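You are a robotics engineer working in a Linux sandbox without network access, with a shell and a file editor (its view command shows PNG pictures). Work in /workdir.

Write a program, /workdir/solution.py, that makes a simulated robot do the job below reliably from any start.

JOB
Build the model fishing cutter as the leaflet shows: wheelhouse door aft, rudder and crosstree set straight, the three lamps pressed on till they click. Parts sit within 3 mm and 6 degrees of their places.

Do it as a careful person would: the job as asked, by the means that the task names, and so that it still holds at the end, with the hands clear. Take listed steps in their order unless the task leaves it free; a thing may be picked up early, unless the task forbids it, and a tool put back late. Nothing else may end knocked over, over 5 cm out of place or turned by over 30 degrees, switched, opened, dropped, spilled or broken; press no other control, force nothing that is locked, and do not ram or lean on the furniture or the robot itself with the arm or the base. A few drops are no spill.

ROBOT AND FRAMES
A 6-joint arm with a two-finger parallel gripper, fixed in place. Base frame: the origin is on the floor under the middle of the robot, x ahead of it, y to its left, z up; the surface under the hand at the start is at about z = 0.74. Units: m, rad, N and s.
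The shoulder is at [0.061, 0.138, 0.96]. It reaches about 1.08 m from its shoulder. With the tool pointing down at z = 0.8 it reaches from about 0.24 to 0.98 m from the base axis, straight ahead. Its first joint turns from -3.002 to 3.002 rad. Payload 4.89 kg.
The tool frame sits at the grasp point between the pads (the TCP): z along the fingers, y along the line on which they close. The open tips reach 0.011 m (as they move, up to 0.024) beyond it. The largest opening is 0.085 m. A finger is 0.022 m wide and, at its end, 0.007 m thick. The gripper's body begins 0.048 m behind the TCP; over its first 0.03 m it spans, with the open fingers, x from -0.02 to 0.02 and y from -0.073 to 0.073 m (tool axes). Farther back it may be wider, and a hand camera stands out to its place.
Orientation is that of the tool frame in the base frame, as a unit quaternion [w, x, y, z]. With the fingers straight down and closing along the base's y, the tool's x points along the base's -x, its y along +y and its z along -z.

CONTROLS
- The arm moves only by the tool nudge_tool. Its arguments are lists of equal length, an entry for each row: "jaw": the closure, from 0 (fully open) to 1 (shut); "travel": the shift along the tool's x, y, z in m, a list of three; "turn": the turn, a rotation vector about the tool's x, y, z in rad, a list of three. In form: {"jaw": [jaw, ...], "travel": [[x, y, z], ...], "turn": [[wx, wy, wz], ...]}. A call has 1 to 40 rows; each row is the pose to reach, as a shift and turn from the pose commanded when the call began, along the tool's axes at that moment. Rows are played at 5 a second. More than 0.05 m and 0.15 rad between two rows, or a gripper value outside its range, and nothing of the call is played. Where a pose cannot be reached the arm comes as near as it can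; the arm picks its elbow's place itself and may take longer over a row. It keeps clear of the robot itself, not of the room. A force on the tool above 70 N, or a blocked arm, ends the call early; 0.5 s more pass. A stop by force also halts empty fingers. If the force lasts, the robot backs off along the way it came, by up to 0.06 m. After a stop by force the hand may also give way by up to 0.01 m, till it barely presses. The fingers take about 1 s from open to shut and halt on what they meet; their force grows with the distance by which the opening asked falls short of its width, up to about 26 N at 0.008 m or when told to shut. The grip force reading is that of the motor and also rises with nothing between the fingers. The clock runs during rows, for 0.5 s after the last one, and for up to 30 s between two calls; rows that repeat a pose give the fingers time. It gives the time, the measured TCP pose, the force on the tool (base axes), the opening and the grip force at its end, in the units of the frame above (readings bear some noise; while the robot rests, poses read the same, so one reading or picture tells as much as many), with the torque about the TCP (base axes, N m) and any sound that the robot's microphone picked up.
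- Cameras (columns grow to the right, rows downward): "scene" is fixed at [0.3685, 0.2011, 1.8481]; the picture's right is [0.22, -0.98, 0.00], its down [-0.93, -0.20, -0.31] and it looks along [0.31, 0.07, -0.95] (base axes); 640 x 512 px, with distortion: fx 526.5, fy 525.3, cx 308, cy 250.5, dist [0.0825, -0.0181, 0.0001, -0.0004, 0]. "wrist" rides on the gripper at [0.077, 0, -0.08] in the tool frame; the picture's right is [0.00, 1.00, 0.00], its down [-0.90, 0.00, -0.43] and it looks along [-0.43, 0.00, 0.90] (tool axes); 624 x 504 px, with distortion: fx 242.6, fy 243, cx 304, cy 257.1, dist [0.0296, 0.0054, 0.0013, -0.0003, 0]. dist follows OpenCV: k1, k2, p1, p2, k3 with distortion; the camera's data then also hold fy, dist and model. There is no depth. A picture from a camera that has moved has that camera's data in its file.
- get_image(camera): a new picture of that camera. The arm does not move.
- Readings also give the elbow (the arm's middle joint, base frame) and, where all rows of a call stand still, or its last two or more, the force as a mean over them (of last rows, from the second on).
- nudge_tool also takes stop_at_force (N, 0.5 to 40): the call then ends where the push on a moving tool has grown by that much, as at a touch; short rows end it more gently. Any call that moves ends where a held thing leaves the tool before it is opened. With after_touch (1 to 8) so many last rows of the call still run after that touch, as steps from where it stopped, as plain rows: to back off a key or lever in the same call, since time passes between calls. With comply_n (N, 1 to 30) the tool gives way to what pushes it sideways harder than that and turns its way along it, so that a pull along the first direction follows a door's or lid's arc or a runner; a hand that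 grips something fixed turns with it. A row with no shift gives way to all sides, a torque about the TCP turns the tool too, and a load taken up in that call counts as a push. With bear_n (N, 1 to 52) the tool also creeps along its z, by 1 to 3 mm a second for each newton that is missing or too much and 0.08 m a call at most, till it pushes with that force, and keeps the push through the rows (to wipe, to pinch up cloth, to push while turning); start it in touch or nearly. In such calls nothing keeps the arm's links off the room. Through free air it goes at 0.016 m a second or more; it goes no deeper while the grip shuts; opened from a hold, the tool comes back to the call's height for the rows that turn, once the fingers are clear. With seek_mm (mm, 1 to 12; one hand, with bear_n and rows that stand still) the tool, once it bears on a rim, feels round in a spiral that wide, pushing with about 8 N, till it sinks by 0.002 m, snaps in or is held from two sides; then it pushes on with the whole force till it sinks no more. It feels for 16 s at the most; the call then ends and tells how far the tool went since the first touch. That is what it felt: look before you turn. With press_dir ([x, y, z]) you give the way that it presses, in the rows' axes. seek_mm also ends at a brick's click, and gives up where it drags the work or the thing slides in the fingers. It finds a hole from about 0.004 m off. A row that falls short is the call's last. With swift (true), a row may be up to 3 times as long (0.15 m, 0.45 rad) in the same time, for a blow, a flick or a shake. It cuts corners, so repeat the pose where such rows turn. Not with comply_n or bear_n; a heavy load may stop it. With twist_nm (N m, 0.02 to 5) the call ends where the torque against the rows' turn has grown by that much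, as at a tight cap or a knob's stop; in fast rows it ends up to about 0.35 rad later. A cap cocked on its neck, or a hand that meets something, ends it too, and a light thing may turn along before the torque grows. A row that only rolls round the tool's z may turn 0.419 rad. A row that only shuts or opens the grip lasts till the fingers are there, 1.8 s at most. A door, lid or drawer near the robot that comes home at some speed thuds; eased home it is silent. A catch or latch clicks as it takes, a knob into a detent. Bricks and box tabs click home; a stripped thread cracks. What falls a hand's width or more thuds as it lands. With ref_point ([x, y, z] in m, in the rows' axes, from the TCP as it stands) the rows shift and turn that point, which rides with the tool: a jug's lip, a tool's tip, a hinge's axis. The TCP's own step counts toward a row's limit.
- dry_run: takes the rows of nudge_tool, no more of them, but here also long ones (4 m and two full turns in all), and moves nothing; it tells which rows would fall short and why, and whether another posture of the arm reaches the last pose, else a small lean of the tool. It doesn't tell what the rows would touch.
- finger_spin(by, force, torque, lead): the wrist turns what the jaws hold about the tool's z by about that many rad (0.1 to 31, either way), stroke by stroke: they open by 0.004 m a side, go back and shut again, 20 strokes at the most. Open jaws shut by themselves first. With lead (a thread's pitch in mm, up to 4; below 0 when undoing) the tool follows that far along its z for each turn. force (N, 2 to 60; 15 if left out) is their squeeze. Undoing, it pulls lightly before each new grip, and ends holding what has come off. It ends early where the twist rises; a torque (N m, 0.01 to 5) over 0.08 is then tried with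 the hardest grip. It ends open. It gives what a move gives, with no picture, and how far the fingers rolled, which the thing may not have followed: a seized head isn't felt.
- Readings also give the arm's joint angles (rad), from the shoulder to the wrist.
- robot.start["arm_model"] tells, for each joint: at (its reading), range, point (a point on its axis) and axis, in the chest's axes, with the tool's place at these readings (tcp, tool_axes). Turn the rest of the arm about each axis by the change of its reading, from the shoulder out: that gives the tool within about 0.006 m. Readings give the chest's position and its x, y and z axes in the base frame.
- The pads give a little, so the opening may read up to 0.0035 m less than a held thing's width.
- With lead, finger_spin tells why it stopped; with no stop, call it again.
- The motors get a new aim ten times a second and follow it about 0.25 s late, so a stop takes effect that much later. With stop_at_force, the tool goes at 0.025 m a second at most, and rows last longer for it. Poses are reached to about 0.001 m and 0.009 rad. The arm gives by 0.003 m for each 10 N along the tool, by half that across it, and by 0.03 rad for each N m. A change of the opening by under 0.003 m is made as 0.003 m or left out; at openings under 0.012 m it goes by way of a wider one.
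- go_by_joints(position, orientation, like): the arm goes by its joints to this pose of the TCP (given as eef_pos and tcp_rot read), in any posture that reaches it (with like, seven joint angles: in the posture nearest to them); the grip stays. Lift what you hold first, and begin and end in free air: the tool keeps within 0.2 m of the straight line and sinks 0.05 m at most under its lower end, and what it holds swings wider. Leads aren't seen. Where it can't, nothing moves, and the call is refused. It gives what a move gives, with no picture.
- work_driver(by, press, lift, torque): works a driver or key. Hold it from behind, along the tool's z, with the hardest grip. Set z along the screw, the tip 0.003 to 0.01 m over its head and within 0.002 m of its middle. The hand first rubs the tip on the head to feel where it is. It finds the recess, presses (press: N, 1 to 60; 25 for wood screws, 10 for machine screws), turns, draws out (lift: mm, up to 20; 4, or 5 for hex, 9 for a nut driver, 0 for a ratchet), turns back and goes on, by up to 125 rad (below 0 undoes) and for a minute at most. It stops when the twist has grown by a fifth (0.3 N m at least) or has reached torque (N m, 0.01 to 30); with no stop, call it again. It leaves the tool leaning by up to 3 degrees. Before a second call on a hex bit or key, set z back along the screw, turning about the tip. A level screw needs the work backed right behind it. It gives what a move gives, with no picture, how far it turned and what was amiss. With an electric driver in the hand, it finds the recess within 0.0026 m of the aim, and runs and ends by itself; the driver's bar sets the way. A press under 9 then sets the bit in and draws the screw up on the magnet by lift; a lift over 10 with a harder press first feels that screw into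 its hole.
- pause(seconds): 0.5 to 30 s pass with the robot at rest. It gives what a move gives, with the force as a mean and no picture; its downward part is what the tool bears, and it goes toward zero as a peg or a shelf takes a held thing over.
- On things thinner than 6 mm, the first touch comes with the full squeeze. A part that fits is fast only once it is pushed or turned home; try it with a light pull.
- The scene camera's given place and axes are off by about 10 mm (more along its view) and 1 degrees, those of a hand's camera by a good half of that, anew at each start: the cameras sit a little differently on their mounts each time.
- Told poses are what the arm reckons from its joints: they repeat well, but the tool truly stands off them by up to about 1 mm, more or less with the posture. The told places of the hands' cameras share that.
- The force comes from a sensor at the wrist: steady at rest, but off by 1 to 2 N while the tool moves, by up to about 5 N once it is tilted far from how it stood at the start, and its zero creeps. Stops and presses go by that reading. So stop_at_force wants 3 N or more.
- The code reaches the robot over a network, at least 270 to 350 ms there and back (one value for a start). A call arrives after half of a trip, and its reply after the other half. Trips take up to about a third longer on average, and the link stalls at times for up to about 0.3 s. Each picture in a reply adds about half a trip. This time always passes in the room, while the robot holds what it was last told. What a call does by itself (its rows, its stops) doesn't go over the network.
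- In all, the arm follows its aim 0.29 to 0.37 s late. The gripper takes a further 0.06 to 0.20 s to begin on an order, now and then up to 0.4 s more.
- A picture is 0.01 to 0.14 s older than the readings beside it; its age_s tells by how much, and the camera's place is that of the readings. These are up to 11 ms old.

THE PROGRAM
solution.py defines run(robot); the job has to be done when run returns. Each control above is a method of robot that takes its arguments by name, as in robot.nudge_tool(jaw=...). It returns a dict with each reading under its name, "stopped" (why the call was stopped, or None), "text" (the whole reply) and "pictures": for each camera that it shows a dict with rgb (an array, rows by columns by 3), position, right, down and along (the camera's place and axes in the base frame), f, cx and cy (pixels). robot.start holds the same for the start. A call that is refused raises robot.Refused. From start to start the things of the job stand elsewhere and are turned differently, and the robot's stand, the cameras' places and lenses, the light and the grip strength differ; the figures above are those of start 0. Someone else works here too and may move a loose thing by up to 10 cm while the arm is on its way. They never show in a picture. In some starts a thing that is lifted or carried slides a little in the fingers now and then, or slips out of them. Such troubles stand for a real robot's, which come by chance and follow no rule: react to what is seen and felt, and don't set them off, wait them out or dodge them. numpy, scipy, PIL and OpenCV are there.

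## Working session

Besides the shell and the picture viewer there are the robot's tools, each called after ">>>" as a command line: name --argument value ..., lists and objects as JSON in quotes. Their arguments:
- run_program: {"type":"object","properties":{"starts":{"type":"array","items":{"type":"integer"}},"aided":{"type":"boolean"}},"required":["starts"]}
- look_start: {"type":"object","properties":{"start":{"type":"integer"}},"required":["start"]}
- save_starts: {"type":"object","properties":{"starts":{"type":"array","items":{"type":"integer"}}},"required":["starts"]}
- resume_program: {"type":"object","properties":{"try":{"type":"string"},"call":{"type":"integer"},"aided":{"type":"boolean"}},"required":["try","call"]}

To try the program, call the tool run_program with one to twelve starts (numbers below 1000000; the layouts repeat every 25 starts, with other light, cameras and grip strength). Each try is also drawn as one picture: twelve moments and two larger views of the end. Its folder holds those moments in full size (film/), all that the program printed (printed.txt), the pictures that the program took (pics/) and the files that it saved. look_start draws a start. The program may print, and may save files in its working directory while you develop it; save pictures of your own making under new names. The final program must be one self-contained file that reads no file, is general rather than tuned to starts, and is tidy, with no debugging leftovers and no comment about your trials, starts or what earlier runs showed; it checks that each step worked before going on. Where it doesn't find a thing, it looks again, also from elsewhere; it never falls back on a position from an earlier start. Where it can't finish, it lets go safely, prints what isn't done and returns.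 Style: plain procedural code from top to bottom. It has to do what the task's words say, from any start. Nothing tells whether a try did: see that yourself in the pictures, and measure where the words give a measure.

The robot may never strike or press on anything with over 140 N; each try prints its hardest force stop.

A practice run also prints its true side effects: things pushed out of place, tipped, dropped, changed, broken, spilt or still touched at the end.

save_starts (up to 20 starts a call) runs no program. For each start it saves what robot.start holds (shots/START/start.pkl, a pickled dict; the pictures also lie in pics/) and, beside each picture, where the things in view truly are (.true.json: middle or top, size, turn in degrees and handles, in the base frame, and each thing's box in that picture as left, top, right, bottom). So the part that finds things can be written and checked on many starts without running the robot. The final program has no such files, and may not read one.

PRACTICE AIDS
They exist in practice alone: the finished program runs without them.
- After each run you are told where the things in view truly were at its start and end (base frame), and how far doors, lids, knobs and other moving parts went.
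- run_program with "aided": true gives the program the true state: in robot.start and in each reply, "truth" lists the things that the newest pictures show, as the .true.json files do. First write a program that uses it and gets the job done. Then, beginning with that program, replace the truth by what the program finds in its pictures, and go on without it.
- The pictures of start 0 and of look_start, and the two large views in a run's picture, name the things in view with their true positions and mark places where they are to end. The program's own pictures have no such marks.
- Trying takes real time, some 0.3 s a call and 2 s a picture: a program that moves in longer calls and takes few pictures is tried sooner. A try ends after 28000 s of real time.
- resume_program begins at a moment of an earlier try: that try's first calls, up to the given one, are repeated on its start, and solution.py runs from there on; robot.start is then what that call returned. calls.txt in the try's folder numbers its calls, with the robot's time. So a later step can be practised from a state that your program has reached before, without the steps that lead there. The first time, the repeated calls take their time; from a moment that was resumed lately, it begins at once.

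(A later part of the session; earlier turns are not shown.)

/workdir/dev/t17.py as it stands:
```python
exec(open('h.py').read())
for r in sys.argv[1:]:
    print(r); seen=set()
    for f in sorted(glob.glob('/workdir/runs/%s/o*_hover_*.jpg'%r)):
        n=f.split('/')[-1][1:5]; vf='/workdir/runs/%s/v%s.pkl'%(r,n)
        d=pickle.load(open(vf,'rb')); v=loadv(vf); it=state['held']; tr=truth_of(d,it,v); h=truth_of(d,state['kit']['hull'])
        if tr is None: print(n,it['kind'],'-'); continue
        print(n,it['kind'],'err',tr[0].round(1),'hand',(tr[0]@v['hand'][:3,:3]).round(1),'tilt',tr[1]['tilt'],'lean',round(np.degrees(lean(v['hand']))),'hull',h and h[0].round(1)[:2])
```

View /workdir/start0/pics/000_scene.png

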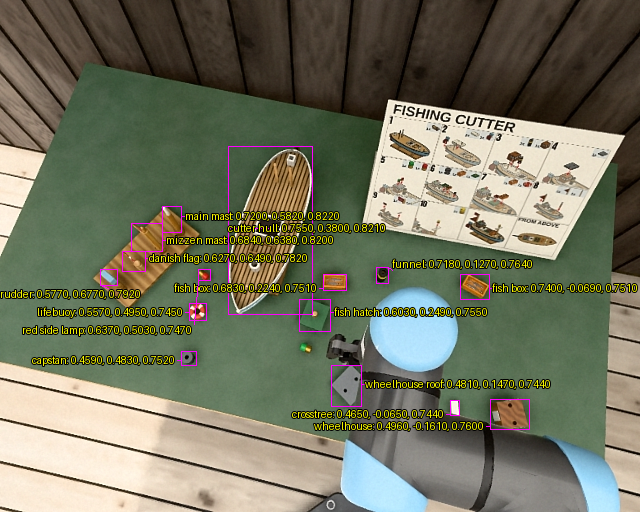

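View /workdir/v/leaf.png

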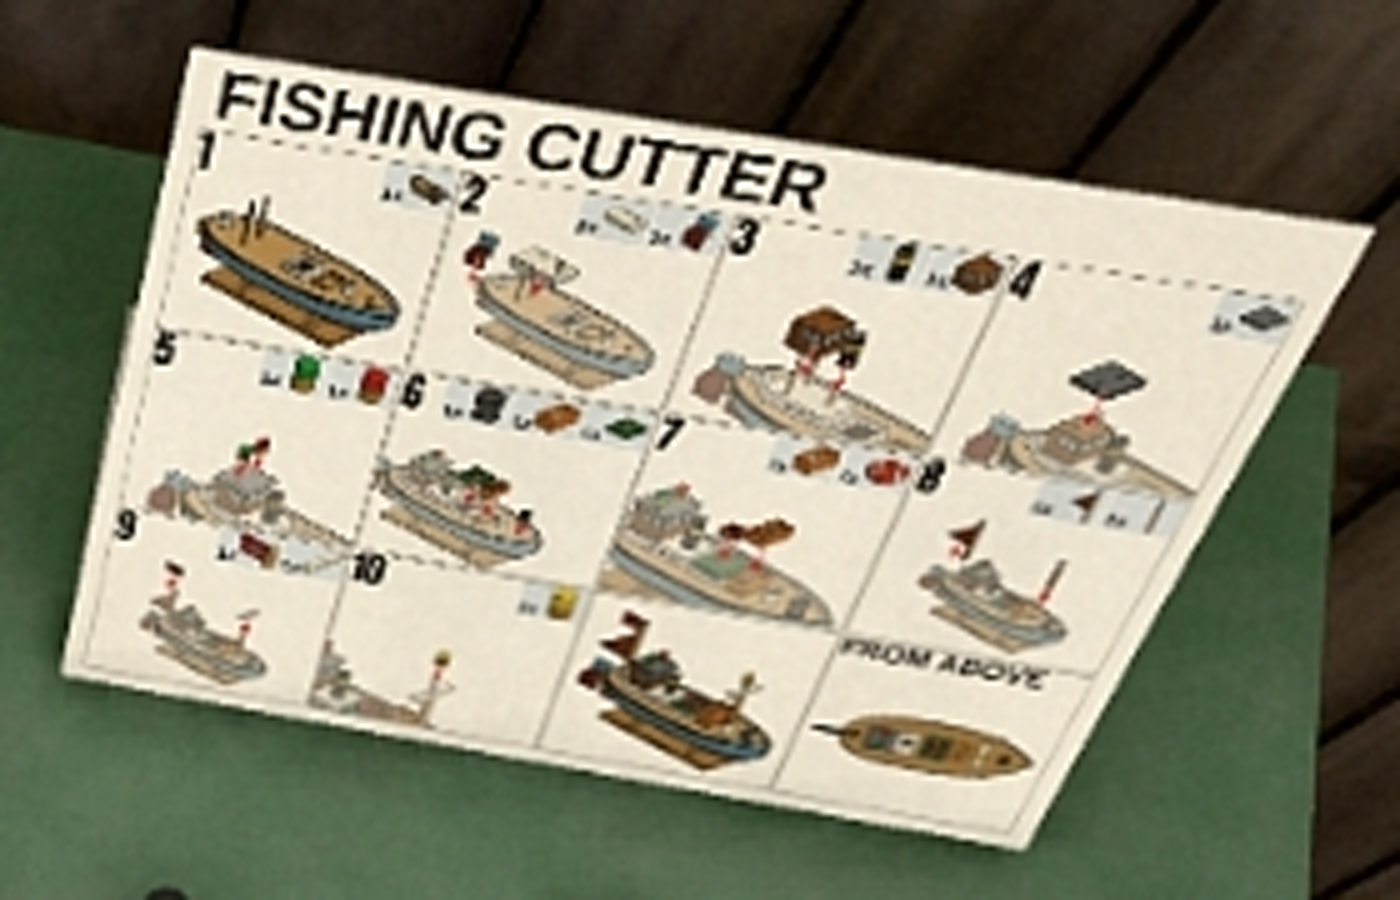

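```bash
cd /workdir/dev; python lv.py 010_start11 20 | cut -c1-200
```

```text
22  calibrate 0.34 [-3. -0.]
22  calibrate 0.75 [-5. 0.]
22  hull [713.09 -133.6 739.24 0. 0. -89.81] camera [-1.58 0.64 17.69 0.15 0.36 0.59] [1.1 1.11 1.11]
22  locate leaflet 0.98 [928.95 -495.19 739.24 0. 0. 179.25]
22  locate rack 0.75 [656.8 208.92 739.24 0. 0. -73.21]
22  locate casing 0.92 [713.36 -475.89 739.24 0. 0. 34.51]
22  locate roof 0.97 [859.29 -338.96 739.24 -0. -0. -112.3]
22  locate hatch 0.8 [582.58 -351.84 739.24 0. 0. 57.5]
22  locate wheelhouse 0.89 [540.04 -253.4 739.24 0. 0. -28.]
22  locate crosstree 0.77 [547.83 -592.1 739.24 0. 0. 160.95]
22  locate box 0.92 [890.33 -128.97 739.24 0. 0. -21.46]
22  locate box 0.91 [568.16 -462.13 739.24 0. 0. 114.04]
22  locate funnel 0.94 [480.84 -404.23 739.24 0. 0. -87.98]
22  locate lifebuoy 0.9 [823.76 -74.58 739.24 0. 0. -23.94]
22  locate capstan 0.82 [558.27 11.1 739.24 -0. -0. -168.75]
22  locate green lamp 0.68 [867.73 246.6 746.3 81.08 40.18 17.82]
22  locate red lamp 0.74 [449.9 -298.88 746.3 40.91 91.66 77.95]
22  locate yellow lamp 0.72 [573.14 -107.55 746.3 80.64 41.19 18.92]
22 == casing attempt 0
22  plan True ((1.1), 56, 'lean', ([0., 0.]), ([713.36, -475.89, 739.24, 0. , 0. , 34.51])) cpu 162
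24  close casing 0.98 [0.52 -0.14 -0.36 0. 0. -0.07]
28  play 6 [-0.1 0.1 -0.4] [0.5 -0.9 -0.8] 30.8 stopped in row 6: the held thing left the tool
28 !! mishap: the casing slipped out
29 == casing attempt 1
38  locate casing 0.94 [711.51 -474.44 739.24 0. 0. 33.73]
38  plan True ((1.09), 56, 'lean', ([0., 0.]), ([711.51, -474.44, 739.24, 0. , 0. , 33.73])) cpu 212
40  close casing 0.99 [0.75 -0.28 -0.34 0. 0. -0.04]
47  hover casing 0.9 [-0.47 -0. 0.21 0.1 -0.27 0.07] 0.5
49  play 40 {'saf': 4} [-0.4 0.3 12.4] [0.5 -1.1 -0.9] 55.9 stopped in row 31: F
49  lowered [-0.42 0.5 5.83] 4
50  play 2 {'bear_n': 8, 'seek_mm': 3} [-0.7 -1.1 -6.1] [0. -0.9 1.1] 55.9 stopped in row 2: it sank and bears again, or is held from two sides
50  sought [-1.04 -0.64 -0.28]
53  placed casing 0.95 [0.55 -0.29 -0.13 0.01 0.23 -0.11]
53 == casing attempt 2
53  off seat [0.62 -0.13 0. 0.] False
53 == rudder attempt 0
53  plan True ((1.04), 11.6, 'lean', ([3., 0.]), ([494.34, 159.89, 810.24, -1.65, -2.22, -73.19])) cpu 247
55  close rudder 0.87 [0.29 -0.28 -0.74 -0.38 0.3 -0.45]
62  hover rudder 0.83 [-1.2 -0.18 0.53 -0.36 1.02 0.3] 0.5
64  play 24 {'saf': 4} [-0.3 -0.4 5.1] [0.9 -1.4 1.5] 12.1 stopped in row 22: F
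64  lowered [-0.29 -0.39 -1.01] 4
67  placed rudder 0.99 [-1. -0.2 1.28 0.03 -2.33 0.39]
67 == rudder attempt 1
67  off seat [1.02 1.28 0.04 0.01] False
67 == wheelhouse attempt 0
67  plan True ((0.26), 49.5, 'lean', ([0., 0.]), ([540.74, -253.95, 739.24, 0. , 0. , -28.13])) cpu 272
69  close wheelhouse 0.84 [-0.73 0.46 0.06 0. 0. -0.04]
76  hover wheelhouse 0.81 [-0.44 -0.06 0.13 -0.21 -0.49 0.09] 0.7
78  play 36 {'saf': 4} [-0.1 0.1 6.8] [-0.1 -1.4 0.3] 50.0 stopped in row 33: F
78  lowered [-0.31 0.36 -0.16] 4
81  placed wheelhouse 0.77 [-0.48 -0.46 -0.17 0.11 -0.03 -0.13]
81 == wheelhouse attempt 1
81  off seat [0.67 -0.17 0. 0.] False
81 == funnel attempt 0
81  plan True ((0.07), 20, 'lean', ([0., 0.]), ([481.24, -404.08, 739.24, 0. , 0. , -87.96])) cpu 301
83  close funnel 0.96 [0.01 0.03 -0.1 0. 0. 0.59]
90  carrier casing 0.84 [-80.88 -0.14 81.76 0.06 0.17 -0.14]
90  hover funnel 0.8 [-0.63 -0.08 0.56 -0.24 -0.23 -0.02] 0.9
92  play 23 {'saf': 4} [-0.1 0.4 6.5] [0.1 -0.3 0.7] 19.6 stopped in row 21: F
92  lowered [-0.09 0.38 -0.24] 4
95  placed funnel 0.8 [-0.71 -0.26 -0.41 -0.28 -0.31 0.3]
95 == funnel attempt 1
95  off seat [0.76 -0.41 0.01 0.] False
95 == roof attempt 0
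95  plan True ((0.87), 58, 'lean', ([0., 0.]), ([859.29, -339.04, 739.24, -0. , -0. , -112.37])) cpu 328
97  close roof 0.99 [0.11 0.02 -0.17 0. 0. 0.02]
104  hover roof 0.66 [-0.14 -0.01 0.17 0.21 -0.31 0.02] 0.3
106  play 23 {'saf': 4} [0.1 0.3 26.] [-0.1 -0.8 -0.1] 58.0 stopped in row 9: F
106  lowered [0.06 0.29 19.77] 4
107  play 2 {'bear_n': 8, 'seek_mm': 3} [2.8 2.6 -19.6] [-9.7 -4.6 9.8] 58.0
107  sought [2.71 2.85 0.17]
110  base hull 0.83 [-3.35 7.49 0. 0. 0. 3.88]
110  placed roof 0.93 [0.12 0.81 -0.83 -0.06 -0.13 0.42]
110 == roof attempt 1
110  off seat [0.81 -0.83 0. 0.01] False
110 == green lamp attempt 0
110  plan False ((0.42), 14.6, 'lean', ([0., 0.]), ([867.73, 246.6 , 746.3 , 81.08, 40.18, 17.82])) cpu 387
112  close green lamp 0.82 [1.39 0.26 0.98 0.52 -1.95 0.]
119  hover green lamp 0.79 [-0.28 -0.07 -0.21 0. -0.61 -0.08] 0.5
121  play 10 {'saf': 4} [0.4 0.6 6.1] [0. -0.4 1.] 14.8 stopped in row 8: F
121  lowered [0.35 0.65 0.02] 4
124  placed green lamp 0.5 [2.7 0.72 -1.13 0.28 -1.03 0.]
124 == green lamp attempt 1
124  plan True ((6.84), 14.6, 'lean', ([60., 30.]), ([843.37, 162.66, 746.3 , 87.15, 22.48, -0.84])) cpu 408
126  close green lamp 0.59 [1.3 0.1 -0.66 0.48 -1.81 0.]
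133  hover green lamp 0.45 [1.36 -0.01 0.28 -0.04 -0.91 0.02] 1.0
133  slid? 0.6 [2.02 -0.03 1.58 -0.04 -5.04 0.88]
135  play 22 {'saf': 4} [-0.2 -0.2 17.1] [-1.3 0.6 1.] 14.8 stopped in row 7: F
135  lowered [-0.21 -0.2 10.95] 4
136  play 2 {'bear_n': 8, 'seek_mm': 3} [2.4 1.1 -9.8] [-1. -0.3 0.4] 14.8 stopped in row 2: it sank and bears again, or is held from two sides
136  sought [2.55 0.7 1.3]
137  play 18 {'saf': 25} [-0.6 -0.2 16.6] [-0.5 -0.2 3.5] 14.8 stopped in row 15: F ['heard: snap'] snap
137  lowered [2.43 0.54 0.12] 25 snap
140  placed green lamp 0.64 [0.53 -1.02 -0.1 0.37 -0.48 -0.03]
140 == green lamp attempt 2
140  off seat [1.15 -0.1 0.01 0.] False
143  play 33 {'saf': 35} [0.6 -0.3 23.2] [-0.9 0. 2.8] 0.0 stopped in row 28: F
143  pressed [0.62 -0.25 1.17]
144 == green lamp attempt 3
144  off seat [1.15 -0.1 0.01 0.] False
147  play 33 {'saf': 35} [-0.2 -0.1 23.2] [-1.4 0.3 3.7] 0.0 stopped in row 28: F
147  pressed [-0.18 -0.05 1.17]
148 == green lamp attempt 4
148  off seat [1.15 -0.1 0.01 0.] False
148 == red lamp attempt 0
148  plan True ((8.66), 14.6, 'lean', ([52., 37.]), ([449.83, -298.76, 746.3 , 39.69, 92.61, 79.18])) cpu 469
150  close red lamp 0.6 [0.66 -0.1 -0.04 0.85 -3.19 -0.]
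158  hover red lamp 0.39 [-0.91 -0.04 0.03 -0.05 -0.36 0.04] 1.1
158  slid? 0.62 [-4.41 0.46 5.03 0.99 -0.5 0.43]
160  play 19 {'saf': 4} [0.8 1.1 15.3] [-0.9 1.8 1.3] 14.8 stopped in row 10: F
160  lowered [0.78 1.11 9.03] 4
161  play 2 {'bear_n': 8, 'seek_mm': 3} [1.2 2.1 -11.4] [-1. 1.5 3.1] 14.8 stopped in row 2: it sank and bears again, or is held from two sides
161  sought [1.95 3.12 -2.29]
162  play 15 {'saf': 25} [0.6 0.7 14.7] [-1.2 0.8 5.] 14.8 stopped in row 14: F
162  lowered [2.6 3.63 -2.45] 25
165  placed red lamp 0.22 [0.97 0.91 -0.08 0.12 0.52 0.07]
165 !! mishap: the red lamp did not stay
166 == red lamp attempt 1
174  locate red lamp 0.81 [731.52 -17. 889.8 1.45 0.46 97.84]
174  off seat [11.36 -0.75 0.02 0.] False
174  plan True ((0.62), 14.6, 'lean', ([1., 0.]), ([731.52, -17. , 889.8 , 1.45, 0.46, 97.84])) cpu 548
176  close red lamp 0.83 [0.5 -0.63 0.03 -0.72 -0.73 -0.17]
182  hover red lamp 0.48 [-0.64 0.03 0.01 0.04 0.31 -0.] 0.5
182  slid? 0.49 [-2.27 0.16 2.23 0.56 0.71 0.05]
184  play 22 {'saf': 4} [0.6 -0. 8.8] [-0.2 -0.4 1.1] 14.8 stopped in row 18: F
184  lowered [0.6 -0.02 2.79] 4
185  play 20 {'saf': 25} [0. 0. 18.9] [0.1 -0.1 3.] 14.8 stopped in row 15: F ['heard: snap'] snap
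185  lowered [0.65 -0.1 1.69] 25 snap
188  placed red lamp 0.7 [0.95 -0.14 0.39 -0.42 -0.47 0.07]
188 == red lamp attempt 2
188  off seat [0.96 0.39 0.01 0.] False
191  play 33 {'saf': 35} [-0.2 0.3 22.9] [-0.7 -0.7 3.2] 0.0 stopped in row 28: F
191  pressed [-0.17 0.29 0.89]
192 == red lamp attempt 3
192  off seat [0.96 0.39 0.01 0.] False
195  play 33 {'saf': 35} [0.6 0.2 22.9] [-0.3 -0.3 2.9] 0.0 stopped in row 28: F
195  pressed [0.63 0.19 0.89]
196 == red lamp attempt 4
196  off seat [0.96 0.39 0.01 0.] False
196 == hatch attempt 0
196  plan True ((2.01), 56, 'lean', ([0., 0.]), ([581.9 , -353.65, 739.24, 0. , 0. , 57.14])) cpu 604
198  close hatch 0.81 [1.38 0.38 -0.69 0. 0. 0.19]
205  hover hatch 0.93 [-0.43 -0.04 -0.63 -0. -0.02 -0.09] 0.8
207  play 17 {'saf': 4} [0.1 -0. 6.] [-0.4 -1.6 0.4] 55.9 stopped in row 15: F
207  lowered [0.11 -0.08 -0.03] 4
210  placed hatch 0.97 [-0.1 0.08 -0.51 -0.24 -0.34 0.17]
210 == hatch attempt 1
210  off seat [0.13 -0.51 0.01 0.] False
210 == box attempt 0
210  plan True ((0.84), 48, 'lean', ([0., 0.]), ([890.54, -128.82, 739.24, 0. , 0. , -21.51])) cpu 627
212  close box 0.9 [0.76 0.16 -0.21 0. 0. 0.02]
219  hover box 0.75 [-0.34 -0.02 -0.07 -0.02 -0.29 0.15] 0.4
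221  play 14 {'saf': 4} [0.1 -0. 6.] [0.2 -0.4 0.6] 47.9 stopped in row 10: F
221  lowered [0.08 -0.05 -0.57] 4
224  placed box 0.84 [0.22 0.05 -0.57 -0.29 -0.62 -0.29]
224 == box attempt 1
224  off seat [0.23 -0.57 0.01 0.01] False
224 == capstan attempt 0
224  plan True ((0.03), 24, 'lean', ([0., 0.]), ([558.63, 11.29, 739.24, -0. , -0. , -169.5])) cpu 652
226  close capstan 0.57 [0.09 -0.05 -0.34 0. 0. -7.79]
233  hover capstan 0.57 [-0.49 0.07 -0.06 0.03 -0.59 0.] 0.7
235  play 22 {'saf': 4} [0.3 0. 5.9] [0.1 -1.8 0.7] 21.9 stopped in row 18: F
235  lowered [0.32 0.01 -0.6] 4
238  placed capstan 0.71 [0.45 0.02 -0.28 0.07 0.16 -0.52]
238 == capstan attempt 1
238  off seat [0.45 -0.28 0. 0.] False
238 == box attempt 0
238  plan True ((0.8), 48, 'lean', ([0., 1.]), ([567.4 , -464.57, 739.24, 0. , 0. , 115.41])) cpu 676
240  close box 0.91 [1.88 -2.15 0.06 0. 0. -1.8]
247  carrier box 0.64 [55.93 0.09 83.77 -0.21 -1.08 -0.3]
247  hover box 0.76 [0.34 -0.1 -0.06 0.11 0.09 -0.14] 0.4
249  play 15 {'saf': 4} [-0. 0.4 6.] [-0.7 -1.2 0.5] 47.9 stopped in row 13: F
249  lowered [-0.03 0.41 -0.36] 4
252  placed box 0.87 [0.71 0.21 -0.06 -0.09 -1.35 -0.26]
252 == box attempt 1
252  off seat [0.74 -0.06 0.02 0.] False
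252 == lifebuoy attempt 0
252  plan True ((1.96), 33, 'lean', ([8., 7.]), ([823.9 , -74.89, 739.24, 0. , 0. , -24.01])) cpu 707
254  close lifebuoy 0.62 [0.35 0.35 0.11 0. 0. 0.02]
261  carrier hatch 0.57 [5.04 0.44 85.84 -0.44 0.47 -179.79]
261  hover lifebuoy 0.38 [-0.33 -0.17 -0.15 -0.12 -0.04 0.19] 0.4
261  slid? 0.61 [-2.54 -0.67 1.44 -1.84 4.63 2.99]
263  play 21 {'saf': 4} [-0.6 -0. 8.1] [-0.3 -1. -0.1] 31.3 stopped in row 15: F
263  lowered [-0.7 -0.02 1.97] 4
266  placed lifebuoy 0.46 [-0.35 -0.53 1.07 0.45 -0.26 -1.82]
266 == lifebuoy attempt 1
266  off seat [0.64 1.07 0.01 0.] False
266 == mizzen mast attempt 0
266  plan True ((0.56), 11.6, 'lean', ([1., 0.]), ([602.68, 192.81, 750.95, -0.92, -1.23, -73.26])) cpu 744
268  close mizzen mast 0.61 [-0.66 1.28 -0.72 0.6 0.51 -0.71]
275  hover mizzen mast 0.67 [-0.1 -0.13 -0.03 0.32 0.34 -0.4] 0.7
277  play 23 {'saf': 4} [0.2 0.2 26.] [-0.2 0. -0.2] 12.1 stopped in row 10: F
277  lowered [0.31 0.67 19.61] 4
278  play 2 {'bear_n': 8, 'seek_mm': 3} [0. 0.7 -20.6] [-0.4 -0.7 0.3] 12.1 stopped in row 2: it sank and bears again, or is held from two sides
278  sought [-0.42 -1.11 -0.97]
281  placed mizzen mast 0.57 [0.71 0.06 0.35 -0.04 -1.52 0.15]
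281 == mizzen mast attempt 1
281  off seat [0.71 0.35 0.03 0.] False
281 == main mast attempt 0
281  plan True ((0.0), 11.5, 'lean', ([0., 0.]), ([656.86, 209.31, 751.06, 0. , 0. , -73.19])) cpu 780
283  base rack 0.64 [0.32 1.07 0.02 0. 0. -0.02]
283  close main mast 0.72 [0.28 0.11 0.71 0.09 -0.22 0.01]
290  hover main mast 0.69 [0.28 -0.02 0.13 0.08 -0.5 0.] 0.2
292  play 25 {'saf': 4} [-0.5 -0.1 7.3] [0.3 -0.7 -0.5] 11.6 stopped in row 22: F
292  lowered [-0.52 -0.12 1.22] 4
295  placed main mast 0.62 [0.21 -0.14 0.61 0.02 -0.07 -0.08]
295 == main mast attempt 1
295  off seat [0.26 0.61 0. 0.] False
295 == flag attempt 0
295  plan True ((0.72), 14, 'lean', ([3., 2.]), ([549.98, 176.72, 765.08, -1.61, -2.17, -73.2])) cpu 815
297  close flag 0.78 [0.07 -0.3 0.16 -0.24 0.01 -0.18]
304  carrier mizzen mast 0.6 [-153.85 0.59 82.49 0.19 -1.69 0.52]
304  hover flag 0.56 [-0.69 -0.19 -0.41 -0.03 -0.23 0.22] 0.8
306  play 24 {'saf': 4} [0.2 -0.2 5.] [0.1 -1.1 0.7] 13.9 stopped in row 22: F
306  lowered [0.19 -0.16 -1.79] 4
309  placed flag 0.67 [-0.9 0.35 -1.04 0.58 0.38 -1.08]
309 == flag attempt 1
309  off seat [0.97 -1.04 0.01 0.02] False
309 == crosstree attempt 0
309  plan True ((0.43), 68, 'lean', ([0., 0.]), ([547.15, -595.12, 739.24, 0. , 0. , 161.6])) cpu 846
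311  close crosstree 1.0 [-0.39 -3.29 -0.03 0. 0. -0.44]
318  carrier main mast 0.66 [96.62 0.11 82.91 0.15 -0.7 -15.09]
318  hover crosstree 0.91 [-0.15 -0.03 -0.11 0.07 -0.6 -0.23] 0.3
320  play 27 {'saf': 4} [0.4 -0.6 5.3] [-0.4 -0.4 0.2] 68.0 stopped in row 27: F
320  lowered [0.35 -0.56 -1.24] 4
323  placed crosstree 0.93 [-0.46 -0.33 -1.31 0.28 -0.55 -0.24]
323 == crosstree attempt 1
323  off seat [0.57 -1.31 0.01 0.] False
323 == yellow lamp attempt 0
323  plan False ((0.08), 14.6, 'lean', ([0., 0.]), ([573.87, -106.59, 746.3 , 81.33, 39.59, 17.19])) cpu 892
325  close yellow lamp 0.8 [-0.94 -0.34 0.86 -0.51 1.9 0.]
332  hover yellow lamp 0.69 [-0.87 -0.01 0.2 0. 0.25 -0.] 0.8
334  play 10 {'saf': 4} [0.4 0.6 6.5] [0.1 -1.1 0.2] 14.8 stopped in row 7: F
334  lowered [0.46 0.59 -0.15] 4
337  placed yellow lamp 0.71 [2.12 0.57 -0.74 -0.15 0.55 0.]
337 == yellow lamp attempt 1
337  plan True ((6.63), 14.6, 'lean', ([60., 30.]), ([512.89, -197.88, 746.3 , 86.82, 23.73, 0.45])) cpu 917
339  close yellow lamp 0.68 [0.81 0.12 -0.82 0.16 -0.61 -0.]
346  carrier main mast 0.42 [96.08 0.23 82.97 0.28 -0.32 -15.09]
346  hover yellow lamp 0.46 [-0.63 0.05 -0.13 0.01 0.13 -0.01] 0.6
346  slid? 0.64 [0.33 -0.6 -1.62 -1.49 0.41 -1.42]
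348  play 22 {'saf': 4} [-0.1 0.1 8.4] [-1.5 1.6 0.8] 14.8 stopped in row 18: F
348  lowered [-0.1 0.14 2.01] 4
349  play 19 {'saf': 25} [0.5 -0.1 17.4] [-2.4 0.7 3.8] 14.8 stopped in row 18: F ['heard: snap'] snap
349  lowered [0.73 0.1 0.54] 25 snap
352  placed yellow lamp 0.6 [0.03 -0.56 0.15 -1.1 -0.16 0.06]
352 == yellow lamp attempt 2
352  off seat [0.57 0.15 0.02 0.] False
355  play 34 {'saf': 35} [1.1 -1. 21.9] [0.1 -1.1 3.2] 0.0 stopped in row 32: F
355  pressed [1.09 -1.04 -0.08]
356 == yellow lamp attempt 3
356  off seat [0.57 0.15 0.02 0.] False
359  play 33 {'saf': 35} [1.1 -1. 22.] [0.4 -0.8 3.2] 0.0 stopped in row 32: F
359  pressed [1.09 -1.04 0.02]
360 == yellow lamp attempt 4
360  off seat [0.57 0.15 0.02 0.] False
378  inspect casing 4 0.74 [0.64 -0.19 0.01 0.01]
378  inspect rudder 4 0.89 [0.62 0.76 0.05 0.01]
378  inspect wheelhouse 1 0.86 [0.77 0.09 0.02 0.01]
378  inspect funnel 4 0.81 [0.7 -0.04 0.02 0.]
378  inspect roof 4 0.76 [0.38 -0.05 0. 0.]
378  inspect green lamp 4 0.71 [0.15 1.06 0. 0.]
378  inspect red lamp 4 0.81 [0.02 1.01 0.01 0.]
378  inspect hatch 4 0.74 [0.68 1.37 0.02 0.]
378  inspect box 4 0.57 [0.4 -0.11 0.01 0.]
378  inspect capstan 4 0.7 [0.39 -0.33 0.01 0.]
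378  inspect upper box 4 0.85 [1.4 -1.31 0.05 0.01]
378  inspect lifebuoy 4 0.84 [0.43 0.7 0.02 0.]
378  inspect mizzen mast 4 0.63 [0.6 0.26 0.03 0.]
378  inspect main mast 4 0.71 [0.93 0.97 0.01 0.]
378  inspect flag 4 0.72 [0.67 -1. 0.02 0.]
378  inspect crosstree 4 0.78 [0.77 -1.14 0.02 0.]
378  inspect yellow lamp 4 0.66 [0.52 -0.58 0.01 0.]
```

```bash
cd /workdir/dev; for s in 0 3; do echo "--- $s"; python lv.py 010_start$s 20 | grep -E "hull \[|hover|slid|lowered|sought|seek|base hull|placed|mishap" | cut -c1-150 | head -120; done
```

```text
--- 0
22  hull [753.49 380.83 740.17 0. 0. 176.38] camera [-1.25 -0.91 -3.3 0.15 -0.12 0.15] [1.32 1.38 1.49]
31  hover casing 0.9 [-0.08 0.37 0.15 0.07 -0.09 -0.01] 0.4
33  lowered [0.16 -0.41 -0.24] 4
36  placed casing 0.94 [-0.09 0.57 -0.32 -0.07 -0.01 -0.28]
47  hover rudder 0.84 [-0.6 0.09 -0.02 -0.2 0.21 0.26] 0.5
49  lowered [0.25 0.63 20.87] 4
50  play 2 {'bear_n': 8, 'seek_mm': 3} [-1. -0.5 -21.4] [0.5 -1. 0.7] 12.0 stopped in row 2: it sank and bears again, or is held from two sides
50  sought [-0.25 0.39 -0.57]
53  placed rudder 0.98 [0.05 -0.81 0.7 0.3 -1.77 0.44]
60 !! mishap: the wheelhouse slipped out
81  hover wheelhouse 0.77 [0.18 0.3 -0.21 0.19 -0.27 0.25] 0.3
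83  lowered [0.95 -0.12 -0.67] 4 thud
86  placed wheelhouse 0.84 [-0.49 -1.68 0. 0. 0. -0.39]
95  base hull 0.83 [-0.26 1.04 -0.05 0. 0. 0.47]
95  hover wheelhouse 0.38 [-0.61 0.3 0.21 0.26 1.9 0.16] 0.3
95  slid? 0.85 [0.66 0.36 5. 0.6 -1.02 0.16]
97  lowered [0.34 0.02 -0.11] 4
100  placed wheelhouse 0.73 [-0.01 0.1 -0.2 0.01 0.34 0.33]
109  hover funnel 0.83 [-0.2 0.32 0.42 0.16 -0.47 -0.01] 0.6
111  lowered [0.13 -0.26 -0.7] 4
114  placed funnel 0.67 [-0.07 0.37 -0.86 -0.2 0.04 0.03]
123  hover roof 0.09 [0.14 -0.07 0.1 0.01 -0.19 -0.11] 0.2
123  slid? 0.77 [1.06 0.35 3.29 0.06 -0.23 -0.01]
125  lowered [-0.33 0.32 -0.27] 4
128  placed roof 0.82 [-0.58 -0.03 -0.04 0.26 -0.11 0.65]
133 !! mishap: the fingers missed the green lamp
153  hover green lamp 0.67 [-1.19 0.2 -0.15 -0.03 0.84 0.2] 1.0
155  lowered [0.42 0.77 -1.11] 4
158  placed green lamp 0.72 [0.68 0. -2.11 -0. 0.42 0.]
167  hover green lamp 0.47 [-0.4 0.03 0.08 0.02 -0.29 -0.01] 0.5
167  slid? 0.62 [-2.49 -0.76 3.95 -1.98 -1.95 -0.82]
169  lowered [0.19 -0.05 9.37] 4
170  play 2 {'bear_n': 8, 'seek_mm': 3} [2.5 2.1 -9.7] [0. -1.1 2.8] 14.8 stopped in row 2: it sank and bears again, or is held from two sides
170  sought [2.89 2.61 -0.01]
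171  lowered [3.69 3.8 -2.44] 25 snap
174  placed green lamp 0.58 [0.05 -0.68 0.34 0.4 -0.4 0.03]
191  hover red lamp 0.51 [-1.97 -0.02 -0.23 -0.01 0.7 0.1] 1.7
191  slid? 0.66 [-3.6 -0.33 -0.7 -1.05 5.15 -0.54]
193  lowered [-0.16 0.01 -0.69] 4
196  placed red lamp 0.7 [0.77 0.21 1.25 0.88 -3.27 0.]
207  hover red lamp 0.47 [0.52 0.05 0.17 -0.01 -0.31 0.01] 0.4
207  slid? 0.59 [0.68 0.03 2.22 -0.05 -4.07 0.03]
209  lowered [0.92 -0.35 12.07] 4
210  play 2 {'bear_n': 8, 'seek_mm': 3} [0.9 1.8 -9.8] [0.1 -0.7 1.9] 14.8 stopped in row 2: it sank and bears again, or is held from two sides
210  sought [2.32 1.83 2.57]
211  lowered [1.98 2.06 1.14] 25 snap
214  placed red lamp 0.68 [0.22 -0.95 0.16 0.27 -0.2 0.11]
231  hover hatch 0.96 [0.18 0.27 -0.27 0.07 0.16 0.17] 0.4
233  lowered [-0.53 -0.17 0.34] 4
236  placed hatch 0.97 [-0.53 0.04 -0.66 0.21 1.03 -0.11]
238 !! mishap: the box is not where it was
258  hover box 0.57 [1.07 0.24 -0.33 0.17 -0.46 0.01] 1.0
260  lowered [0.21 0.17 4.11] 4
261  play 2 {'bear_n': 8, 'seek_mm': 3} [0. 0.7 -3.9] [-2.7 -0.9 -0.3] 48.0 stopped in row 2: it sank and bears again, or is held from two sides
261  sought [0.04 0.69 0.23]
264  placed box 0.75 [0.51 0.54 -0.11 -0.25 -1.02 0.38]
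273  hover capstan 0.44 [0.12 0.17 0.19 0.13 0.41 -0.] 0.4
273  slid? 0.54 [5.9 0.42 -8.14 0.68 8.07 -0.41]
275  lowered [0.99 0.45 21.85] 4
276  play 2 {'bear_n': 8, 'seek_mm': 3} [5.5 1.1 -15.6] [-0.4 -0.6 0.7] 22.0 stopped in row 2: it sank and bears again, or is held from two sides
276  sought [6.84 1.84 6.14]
277  lowered [6.84 1.84 6.14] 4
278  play 2 {'bear_n': 8, 'seek_mm': 3} [1.6 -1.6 0.1] [-0.4 -0.6 0.6] 22.0 stopped in row 2: it sank and bears again, or is held from two sides
278  sought [8.43 0.05 6.27]
279  lowered [8.58 -0.27 6.28] 4
282  hover capstan 0.23 [0.33 0.07 -0.08 -0.03 -0.07 0.] 0.3
282  slid? 0.53 [-3.08 0.07 1.09 -0.96 0.77 0.76]
284  lowered [-0.42 -0.55 21.22] 4
285  play 2 {'bear_n': 8, 'seek_mm': 3} [-5.2 -2.2 -15.7] [-0.8 -1.7 1.2] 22.0 stopped in row 2: it sank and bears again, or is held from two sides
285  sought [-5.49 -2.78 5.5]
286  lowered [-5.49 -2.68 5.5] 4
287  play 2 {'bear_n': 8, 'seek_mm': 3} [-0.3 -2.2 0.] [-0.5 -3.7 0.4] 22.0 stopped in row 2: it sank and bears again, or is held from two sides
287  sought [-5.66 -4.54 5.47]
288  lowered [-5.67 -4.49 5.47] 4
291  hover capstan 0.48 [-0.09 -0.07 0.13 -0.16 0.16 0.03] 0.1
291  slid? 0.5 [-3.27 -0.04 4.83 -0.31 2.18 0.05]
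293  lowered [0.24 0.23 20.89] 4
294  play 2 {'bear_n': 8, 'seek_mm': 3} [-3.5 -0.3 0.2] [1.6 -5.1 8.7] 22.0
294  sought [-3. -0.2 21.07]
295  play 2 {'bear_n': 8, 'seek_mm': 3} [-1.8 -3. -15.9] [-0.5 -1.3 1.1] 22.0 stopped in row 2: it sank and bears again, or is held from two sides
295  sought [-5.28 -2.55 5.19]
296  lowered [-5.28 -2.55 5.19] 4
299  hover capstan 0.42 [-0.15 -0.01 0.18 -0.07 0.19 0.01] 0.2
299  slid? 0.53 [-3.14 -0.15 4.58 -0.27 2.24 0.63]
301  lowered [0.21 0.25 17.35] 4
302  play 2 {'bear_n': 8, 'seek_mm': 3} [-2.3 -1.2 -16.1] [0.4 -1.4 1.] 22.0 stopped in row 2: it sank and bears again, or is held from two sides
302  sought [-2.34 -1.03 1.25]
305  placed capstan 0.78 [-0.04 -0.22 -0.42 0.05 0.65 -0.48]
314  hover box 0.54 [0.52 0.29 -0.13 0.16 -0.8 0.05] 0.4
314  slid? 0.52 [1.07 0.34 -0.63 0.4 -0.89 0.28]
316  lowered [0.33 -0.2 -0.86] 4
319  placed box 0.7 [-0.16 -0.05 -0.53 -0.21 -0.01 0.1]
328  hover lifebuoy 0.58 [0.14 0.26 0.04 0.12 -0.06 -0.13] 0.3
330  lowered [0.32 0.08 2.89] 4
333  placed lifebuoy 0.52 [1.06 -0.71 1.49 -0.54 -0.23 0.6]
342  hover mizzen mast 0.7 [-0.08 0.31 0.03 0.02 0.06 0.37] 0.2
344  lowered [0.09 -0.13 -0.9] 4
347  placed mizzen mast 0.76 [-0.51 0.98 0.47 0.34 -0.4 0.62]
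356  hover main mast 0.39 [-0.02 -0.08 -0.06 -0.29 -0.33 0.03] 0.3
356  slid? 0.56 [0.62 1.52 -3.16 1.46 2.61 0.94]
358  lowered [0.12 -0.25 24.62] 4
359  play 2 {'bear_n': 8, 'seek_mm': 3} [0.4 -2.4 -1.5] [0.4 0.8 5.9] 11.6
359  sought [2.09 -1.82 23.13]
360  play 2 {'bear_n': 8, 'seek_mm': 3} [0.1 -3. -1.6] [-0.6 1.3 6.5] 11.6
360  sought [1.44 -4.31 21.54]
363  hover main mast 0.34 [-0.74 -0.03 -0.11 -0.34 0.08 0.05] 0.7
363  slid? 0.62 [-2.68 0.28 -3.65 0.39 4.74 0.38]
365  lowered [-0.28 0.34 25.3] 4
366  play 2 {'bear_n': 8, 'seek_mm': 3} [-1.8 -0.6 -1.4] [0.1 -1.8 8.7] 11.6
366  sought [-0.95 0.14 23.93]
367  play 2 {'bear_n': 8, 'seek_mm': 3} [1.9 1.6 -1.1] [-1.6 -3. 8.6] 12.0
367  sought [-0.41 1.8 22.81]
370  hover main mast 0.49 [-0.15 -0.12 -0.01 -0.19 -0.08 0.05] 0.2
370  slid? 0.57 [1.12 -0.26 -1.76 -0.55 -4.14 0.14]
372  lowered [0.17 -0.11 23.88] 4
373  play 2 {'bear_n': 8, 'seek_mm': 3} [1. 0.4 -21.1] [-0.7 -1.4 0.7] 12.0 stopped in row 2: it sank and bears again, or is held from two sides
373  sought [1.09 -0.39 2.77]
376  placed main mast 0.54 [0.34 -0.59 0.3 0.03 0.06 0.04]
385  hover flag 0.34 [-1.03 0.58 -0.23 0.22 0.31 -0.26] 1.1
385  slid? 0.48 [-6.84 0.96 -0.66 0.53 -3.03 -0.39]
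--- 3
22  hull [471.3 -602.93 740.93 -0. -0. -134.67] camera [-3.63 -3.18 -18.26 0.19 0.37 -0.37] [1.37 1.45 1.6]
33  hover casing 0.9 [-0.11 0.16 0.13 -0.36 0.01 -0.02] 0.3
35  lowered [-0.25 0.42 -0.06] 4
38  placed casing 0.97 [0.15 -0.16 -0.35 0.05 -0.33 -0.]
48  hover rudder 0.54 [-0.04 0.24 -0.02 0.12 -0.28 0.19] 0.3
48  slid? 0.77 [-1.05 0.39 2.29 -0.43 -3.1 1.22]
50  lowered [0.6 0.13 19.66] 4
51  play 2 {'bear_n': 8, 'seek_mm': 3} [0.4 3.9 -22.2] [0. -0.6 0.5] 12.0 stopped in row 2: it sank and bears again, or is held from two sides
51  sought [0.32 2.31 -2.13]
54  placed rudder 0.88 [-0.44 -0.71 -0.07 0.45 -1.3 1.77]
64  hover wheelhouse 0.83 [0.11 0.17 0.06 -0.07 -0.05 0.02] 0.2
66  lowered [0.42 -0.05 -0.37] 4
69  placed wheelhouse 0.65 [-0.54 0.59 -0.13 0.02 -0.04 0.6]
78  hover funnel 0.82 [-0.13 0.14 0.34 -0.08 -0.59 -0.] 0.6
80  lowered [0.48 -0.16 -0.43] 4
83  placed funnel 0.81 [-0.1 0.32 -0.58 0.04 -0.12 -0.83]
92  hover roof 0.64 [-0.56 0.15 -0.28 0.06 0. -0.09] 0.6
94  lowered [0.01 0.14 -0.13] 4
97  placed roof 0.94 [-0.03 0.2 -0.6 -0.28 0.43 -0.29]
105 !! mishap: the fingers missed the green lamp
125  base hull 0.89 [-1.02 -1.01 0.48 0. 0. 0.08]
125  hover green lamp 0.64 [0.72 0.07 0.11 0.01 -0.48 -0.] 0.5
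127  lowered [-0.3 -0.02 6.74] 4
128  play 2 {'bear_n': 8, 'seek_mm': 3} [1.6 0.9 -6.1] [-3.8 0.7 6.4] 14.8
128  sought [2.07 0.71 0.98]
129  lowered [2.66 -0.65 -6.44] 25 snap
132  base hull 0.89 [-1.48 3.8 0. 0. 0. 1.97]
132  placed green lamp 0.55 [0.43 -0.72 0.32 0.53 0.12 -0.04]
149  hover red lamp 0.66 [-0.26 0.11 0.11 -0.04 -0.4 0.03] 0.5
151  lowered [-0.19 -0.93 2.32] 4
152  lowered [-0.43 -1.08 0.48] 25 snap
155  placed red lamp 0.8 [0.1 -1.08 0.75 0.01 -0.43 -0.16]
172  hover hatch 0.85 [-0.42 0.13 -0.03 -0.33 -0.06 0.21] 0.5
174  lowered [-0.48 -0.22 -0.23] 4
177  placed hatch 0.93 [-0.26 0.01 -0.81 -0.8 -0.25 -0.09]
186  hover box 0.69 [0.08 0.26 -0.2 0.04 -0.9 0.11] 0.4
188  lowered [0.73 -0.61 3.84] 4
189  play 2 {'bear_n': 8, 'seek_mm': 3} [-1.5 1.2 -4.6] [-0.1 -1.5 0.5] 48.0 stopped in row 2: it sank and bears again, or is held from two sides
189  sought [-0.89 0.27 -0.74]
192  placed box 0.78 [-0.11 -0.53 -0.6 0.2 -0.38 0.44]
201  hover capstan 0.42 [0. 0.04 0.01 0.2 0.06 -0.] 0.0
201  slid? 0.56 [-1.6 0.24 2.85 -0.57 -8.02 -1.]
203  lowered [0.42 -0.37 12.76] 4
204  play 2 {'bear_n': 8, 'seek_mm': 3} [-1.8 -3.8 -18.2] [-0.4 -0.8 0.1] 22.4 stopped in row 2: it sank and bears again, or is held from two sides
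204  sought [-0.83 -4.51 -5.42]
207  placed capstan 0.63 [0.11 0.65 -0.12 0.41 0.28 -0.34]
216  hover box 0.59 [0.3 0.34 -0.12 0.25 -0.32 0.04] 0.3
218  lowered [-0.1 -0.91 3.19] 4
219  play 2 {'bear_n': 8, 'seek_mm': 3} [0.9 2.9 -4.1] [0.2 -2. 1.2] 27.9 stopped in row 2: it sank and bears again, or is held from two sides
219  sought [0.45 1.79 -0.92]
222  placed box 0.72 [-1.13 -1.91 0.29 0.17 0.57 -0.64]
231  hover lifebuoy 0.52 [0.15 0.24 -0.13 0.05 -0.3 0.11] 0.3
231  slid? 0.68 [3.86 0.48 -4.75 1.3 -0.83 0.2]
233  lowered [0.25 -0.2 20.83] 4
234  play 2 {'bear_n': 8, 'seek_mm': 3} [-0.9 2.3 -8.9] [-0.7 -0.3 1.1] 31.6 stopped in row 2: it sank and bears again, or is held from two sides
234  sought [-0.68 2.16 11.94]
235  lowered [-0.68 2.26 11.84] 4
236  play 2 {'bear_n': 8, 'seek_mm': 3} [-2.3 2.6 -6.1] [1.2 -1.8 0.6] 31.2 stopped in row 2: it sank and bears again, or is held from two sides
236  sought [-2.71 4.77 5.73]
237  lowered [-2.51 4.67 5.53] 4
274  hover lifebuoy 0.56 [-0.07 0.25 -0.16 0.06 -0.61 -0.08] 0.4
276  lowered [0.13 0.1 3.36] 4
277  play 2 {'bear_n': 8, 'seek_mm': 3} [2.6 2.1 -1.1] [-0.8 -2. -0.3] 31.2 stopped in row 2: it sank and bears again, or is held from two sides
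277  sought [2.45 2.05 2.26]
280  placed lifebuoy 0.5 [-1.12 -0.04 0.56 0.74 -1.09 2.07]
289  hover mizzen mast 0.47 [-0.08 0.22 -0.03 -0.01 0.13 0.21] 0.1
289  slid? 0.58 [-1.54 0.21 0.95 0.09 -3.46 -0.46]
291  lowered [0.16 0.34 -0.76] 4
294  placed mizzen mast 0.63 [0.23 0.74 0.83 0.51 -1.02 1.15]
303  hover main mast 0.67 [-0.36 0.17 0.04 -0.16 0.18 -0.] 0.4
305  lowered [0.37 0.08 0.1] 4
308  placed main mast 0.68 [-0.06 0.19 0.33 0.42 -0.05 0.08]
317  hover flag 0.72 [0.04 -0.13 0.23 -0.36 -0.51 0.33] 0.2
319  lowered [0.03 -0.05 16.06] 4
320  play 2 {'bear_n': 8, 'seek_mm': 3} [0.5 0.4 -18.] [-0.2 -0.9 1.4] 14.0 stopped in row 2: it sank and bears again, or is held from two sides
320  sought [0.62 0.31 -1.94]
323  placed flag 0.77 [-1.05 -0.52 0.69 -0.8 -1.9 -1.29]
333  hover crosstree 0.87 [0.25 0.15 -0.04 0.06 0.22 -0.07] 0.3
335  lowered [0.31 0.16 -0.28] 4
338  placed crosstree 0.96 [-0.52 -0.16 -0.44 0.13 -0.93 0.25]
339 !! mishap: the hand did not reach the part
341 !! mishap: the hand did not reach the part
343 !! mishap: the hand did not reach the part
345 !! mishap: the hand did not reach the part
347 !! mishap: the hand did not reach the part
357  hover yellow lamp 0.43 [-0.51 0.08 -0.08 0.01 0.06 -0.01] 0.5
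357  slid? 0.82 [-13.79 0.87 11.93 0.79 14.67 -1.24]
359  lowered [-0.14 0.02 -5.92] 4
360  lowered [-0.14 -0.08 -16.72] 25
363  placed yellow lamp 0.46 [0.42 0.29 -0.44 -0.24 0. -0.]
398  lowered [0.11 -0.37 1.2] 4
401  placed rudder 0.8 [0.02 -0.29 0.58 0.38 -2.02 -0.66]
401 !! mishap: there is no room to grip the box
410 !! mishap: there is no room to grip the box
435 !! mishap: there is no room to grip the box
452  lowered [-0.43 0.62 2.36] 4
453  play 2 {'bear_n': 8, 'seek_mm': 3} [1. 7. -1.] [0.7 -0.7 8.1] 48.0
453  sought [0.74 7.99 1.35]
456  base hull 0.89 [0.62 -2.43 0.23 0. 0. -1.05]
456  placed box 0.81 [0.94 -1.39 1.36 -0.33 -2.9 -1.02]
456 !! mishap: there is no room to grip the yellow lamp
465 !! mishap: there is no room to grip the yellow lamp
486  hover yellow lamp 0.38 [0.21 -0.01 0.06 -0.01 0.12 0.01] 0.3
486  slid? 0.63 [-9. -0.37 -4.19 -1.84 -1.23 0.96]
488 !! mishap: the yellow lamp slipped out
499 !! mishap: there is no room to grip the yellow lamp
510 !! mishap: there is no room to grip the yellow lamp
521 !! mishap: there is no room to grip the yellow lamp
532 !! mishap: there is no room to grip the yellow lamp
543 !! mishap: there is no room to grip the yellow lamp
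554 !! mishap: there is no room to grip the yellow lamp
565 !! mishap: there is no room to grip the yellow lamp
576 !! mishap: there is no room to grip the yellow lamp
587 !! mishap: there is no room to grip the yellow lamp
```

```bash
cd /workdir/dev; python t17.py 010_start11 010_start0 010_start3 2>&1 | cut -c1-140
```

```text
010_start11
0047 casing err [-0.8  0.1  1.2] hand [ 0.1 -0.8 -1.2] tilt 0 lean 0 hull [-0.4  1.9]
0062 rudder err [-0.4  1.2  1.9] hand [ 1.2 -0.4 -1.9] tilt 1 lean 0 hull [-0.7  1.8]
0076 wheelhouse err [-1.2  0.3  0.9] hand [ 0.3 -1.2 -0.9] tilt 0 lean 0 hull [-0.5  2.5]
0090 funnel err [-0.5  0.9  0.6] hand [ 1.   0.  -0.6] tilt 0 lean 0 hull [-0.6  1.9]
0104 roof err [-0.8  1.4  0.5] hand [ 1.4 -0.8 -0.5] tilt 0 lean 1 hull [-0.8  1.9]
0119 green lamp -
0133 green lamp -
0158 red lamp err [-0.6  1.5  1.7] hand [ 0.1 -0.8 -2.2] tilt 1 lean 38 hull [-1.5  1.5]
0182 red lamp err [-0.8  0.1  1.1] hand [ 0.8 -0.3 -1.1] tilt 1 lean 0 hull [-0.9  1.3]
0205 hatch err [-0.4  1.6  2.2] hand [ 1.6 -0.2 -2.2] tilt 0 lean 0 hull [-1.   1.6]
0219 box err [-0.7 -0.2  0.3] hand [-0.1 -0.7 -0.3] tilt 0 lean 0 hull [-1.1  1.6]
0233 capstan err [-1.1  0.1  0.9] hand [ 0.7 -0.9 -0.9] tilt 1 lean 0 hull [-1.   1.6]
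0247 box err [-1.   1.   0.9] hand [ 1.1 -0.9 -0.9] tilt 1 lean 1 hull [-1.1  1.6]
0261 lifebuoy err [-1.   0.1  0.9] hand [ 1.1 -0.3 -0.8] tilt 0 lean 8 hull [-0.9  1.5]
0275 mizzen mast err [-0.9  1.4  2.8] hand [ 1.5 -0.8 -2.8] tilt 1 lean 0 hull [-1.2  1.6]
0290 main mast err [ 0.   0.3 -0.3] hand [0.1 0.2 0.3] tilt 0 lean 0 hull [-0.6  1.1]
0304 flag err [-0.9  0.2  2.8] hand [ 0.2 -0.9 -2.8] tilt 1 lean 2 hull [-1.   1.7]
0318 crosstree err [-0.6  1.   0.9] hand [ 1.  -0.6 -0.9] tilt 0 lean 0 hull [-0.4  0.8]
0332 yellow lamp -
0346 yellow lamp -
010_start0
0031 casing err [ 0.2 -1.4  0.1] hand [-0.3 -1.4 -0.1] tilt 0 lean 0 hull [ 1.6 -0.8]
0047 rudder err [-0.  -1.8 -0.4] hand [-0.   1.8  0.4] tilt 1 lean 23 hull [ 1.3 -1.1]
0081 wheelhouse err [-0.1 -1.5  0.1] hand [-1.  -0.1  1.1] tilt 0 lean 52 hull [ 1.1 -2.1]
0095 wheelhouse err [ 0.2 -0.9 -5. ] hand [ 0.4 -0.8  5. ] tilt 0 lean 7 hull [ 1.1 -2.1]
0109 funnel err [ 0.3 -0.7  0.5] hand [-0.2 -0.8 -0.5] tilt 0 lean 0 hull [ 0.8 -1.2]
0123 roof err [-0.3 -1.  -4.1] hand [ 0.8 -1.   4. ] tilt 0 lean 7 hull [ 1.  -1.2]
0153 green lamp err [ 0.2 -0.8  1.6] hand [-0.4 -0.6 -1.7] tilt 94 lean 8 hull [ 1.7 -1. ]
0167 green lamp -
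0191 red lamp err [-0.1 -1.1  1.6] hand [ 1.2  0.4 -1.5] tilt 86 lean 8 hull [ 1.9 -0.7]
0207 red lamp err [ 0.4 -1.3  0. ] hand [ 0.5 -1.1 -0.4] tilt 0 lean 30 hull [ 1.9 -0.7]
0231 hatch err [-0.1 -1.2  0.7] hand [ 0.2 -1.1 -0.7] tilt 0 lean 0 hull [ 1.9 -0.7]
0258 box err [-0.4 -1.2 -0.6] hand [ 0.4 -1.2  0.6] tilt 0 lean 7 hull [ 2.1 -1. ]
0273 capstan err [-0.2 -0.8 -0. ] hand [ 0.6 -0.6  0. ] tilt 1 lean 0 hull [ 1.5 -1.1]
0282 capstan err [ 7.7  3.5 -6.4] hand [-7.3 -1.4  7.5] tilt 2 lean 8 hull [ 0.8 -0.9]
0291 capstan err [ 5.9  1.5 -6.4] hand [-4.6 -2.   7.2] tilt 1 lean 9 hull [ 1.1 -2.1]
0299 capstan err [ 5.1  2.2 -5.5] hand [-4.6 -1.   6.2] tilt 1 lean 9 hull [ 1.5 -1.5]
0314 box err [ 0.6 -0.9 -0.4] hand [-0.5 -0.9  0.4] tilt 1 lean 1 hull [ 2.  -1.4]
0328 lifebuoy err [ 0.1 -1.7 -1.2] hand [ 0.5 -1.6  1.2] tilt 1 lean 1 hull [ 1.5 -1.5]
0342 mizzen mast err [ 0.4 -1.5  1.6] hand [-0.7 -1.5 -1.5] tilt 1 lean 15 hull [ 1.8 -1.6]
0356 main mast err [ 0.6 -0.6 -0.1] hand [-0.4 -0.8  0.2] tilt 1 lean 8 hull [ 1.2 -1.5]
0363 main mast err [ 2.8 -1.2  0.4] hand [-2.2 -2.1 -0. ] tilt 2 lean 10 hull [ 1.6 -1.2]
0370 main mast err [ 3.3 -0.8 -1. ] hand [-2.4 -1.9  1.7] tilt 4 lean 15 hull [ 1.7 -1.3]
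0385 flag err [-1.2  1.1  1.2] hand [ 0.5  1.2 -1.6] tilt 2 lean 22 hull [ 1.8 -1.2]
0392 flag err [-8.4 -0.2 -3.5] hand [9.1 0.4 0.6] tilt 5 lean 19 hull [ 1.4 -1.4]
0406 crosstree err [ 0.4 -0.9  0.6] hand [-0.3 -0.9 -0.6] tilt 0 lean 0 hull [ 1.6 -1.6]
0420 yellow lamp -
010_start3
0033 casing err [-2.  -1.4 -0.5] hand [-2.4 -0.4  0.6] tilt 1 lean 1 hull [-1.3 -0.1]
0048 rudder err [-2.3  0.1 -1. ] hand [1.6 1.7 1. ] tilt 2 lean 0 hull [-1.2 -0.1]
0064 wheelhouse err [-1.8 -1.  -0.7] hand [-2.  -0.5  0.7] tilt 0 lean 0 hull [-1.6 -0.6]
0078 funnel err [-2.  -1.4 -1.5] hand [-1.8 -1.6  1.5] tilt 1 lean 1 hull [-1.4 -0.1]
0092 roof err [-2.  -1.1 -0.3] hand [-2.1 -0.7  0.3] tilt 0 lean 0 hull [-1.3 -0.2]
0125 green lamp -
0149 red lamp err [-1.6 -0.2 -1. ] hand [-0.5 -0.6  1.7] tilt 4 lean 38 hull [-0.9 -0.1]
0172 hatch err [-2.  -0.9  0.7] hand [-2.  -0.9 -0.7] tilt 1 lean 0 hull [-1.7 -0.3]
0186 box err [-2.1 -0.5 -1.2] hand [-1.6 -1.2  1.4] tilt 1 lean 8 hull [-1.5  0.2]
0201 capstan err [-2.5 -0.2 -1. ] hand [-0.8 -2.4  1. ] tilt 0 lean 0 hull [-1.6  0.1]
0216 box err [-1.7 -0.6 -1. ] hand [ 1.  -1.5  0.9] tilt 0 lean 8 hull [-1.2  0. ]
0231 lifebuoy err [-2.2 -0.3 -1.8] hand [-0.2 -2.3  1.8] tilt 1 lean 1 hull [-0.9 -0.2]
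0274 lifebuoy err [-1.7 -0.5 -2. ] hand [-0.4 -1.7  2. ] tilt 1 lean 1 hull [-1.  0.]
0289 mizzen mast err [1.9 1.9 1.6] hand [-2.7 -0.1 -1.6] tilt 4 lean 0 hull [-1.2 -0.2]
0303 main mast err [-2.1 -0.4 -0.9] hand [ 0.2 -2.1  0.9] tilt 1 lean 1 hull [-1.3 -0.3]
0317 flag err [-1.7 -2.4 -0. ] hand [ 2.9 -0.4  0.1] tilt 1 lean 1 hull [-1.   0.2]
0333 crosstree err [-1.5 -0.3 -1.4] hand [-1.2 -0.9  1.4] tilt 1 lean 1 hull [-1.5  0.2]
0357 yellow lamp -
0486 yellow lamp -
```

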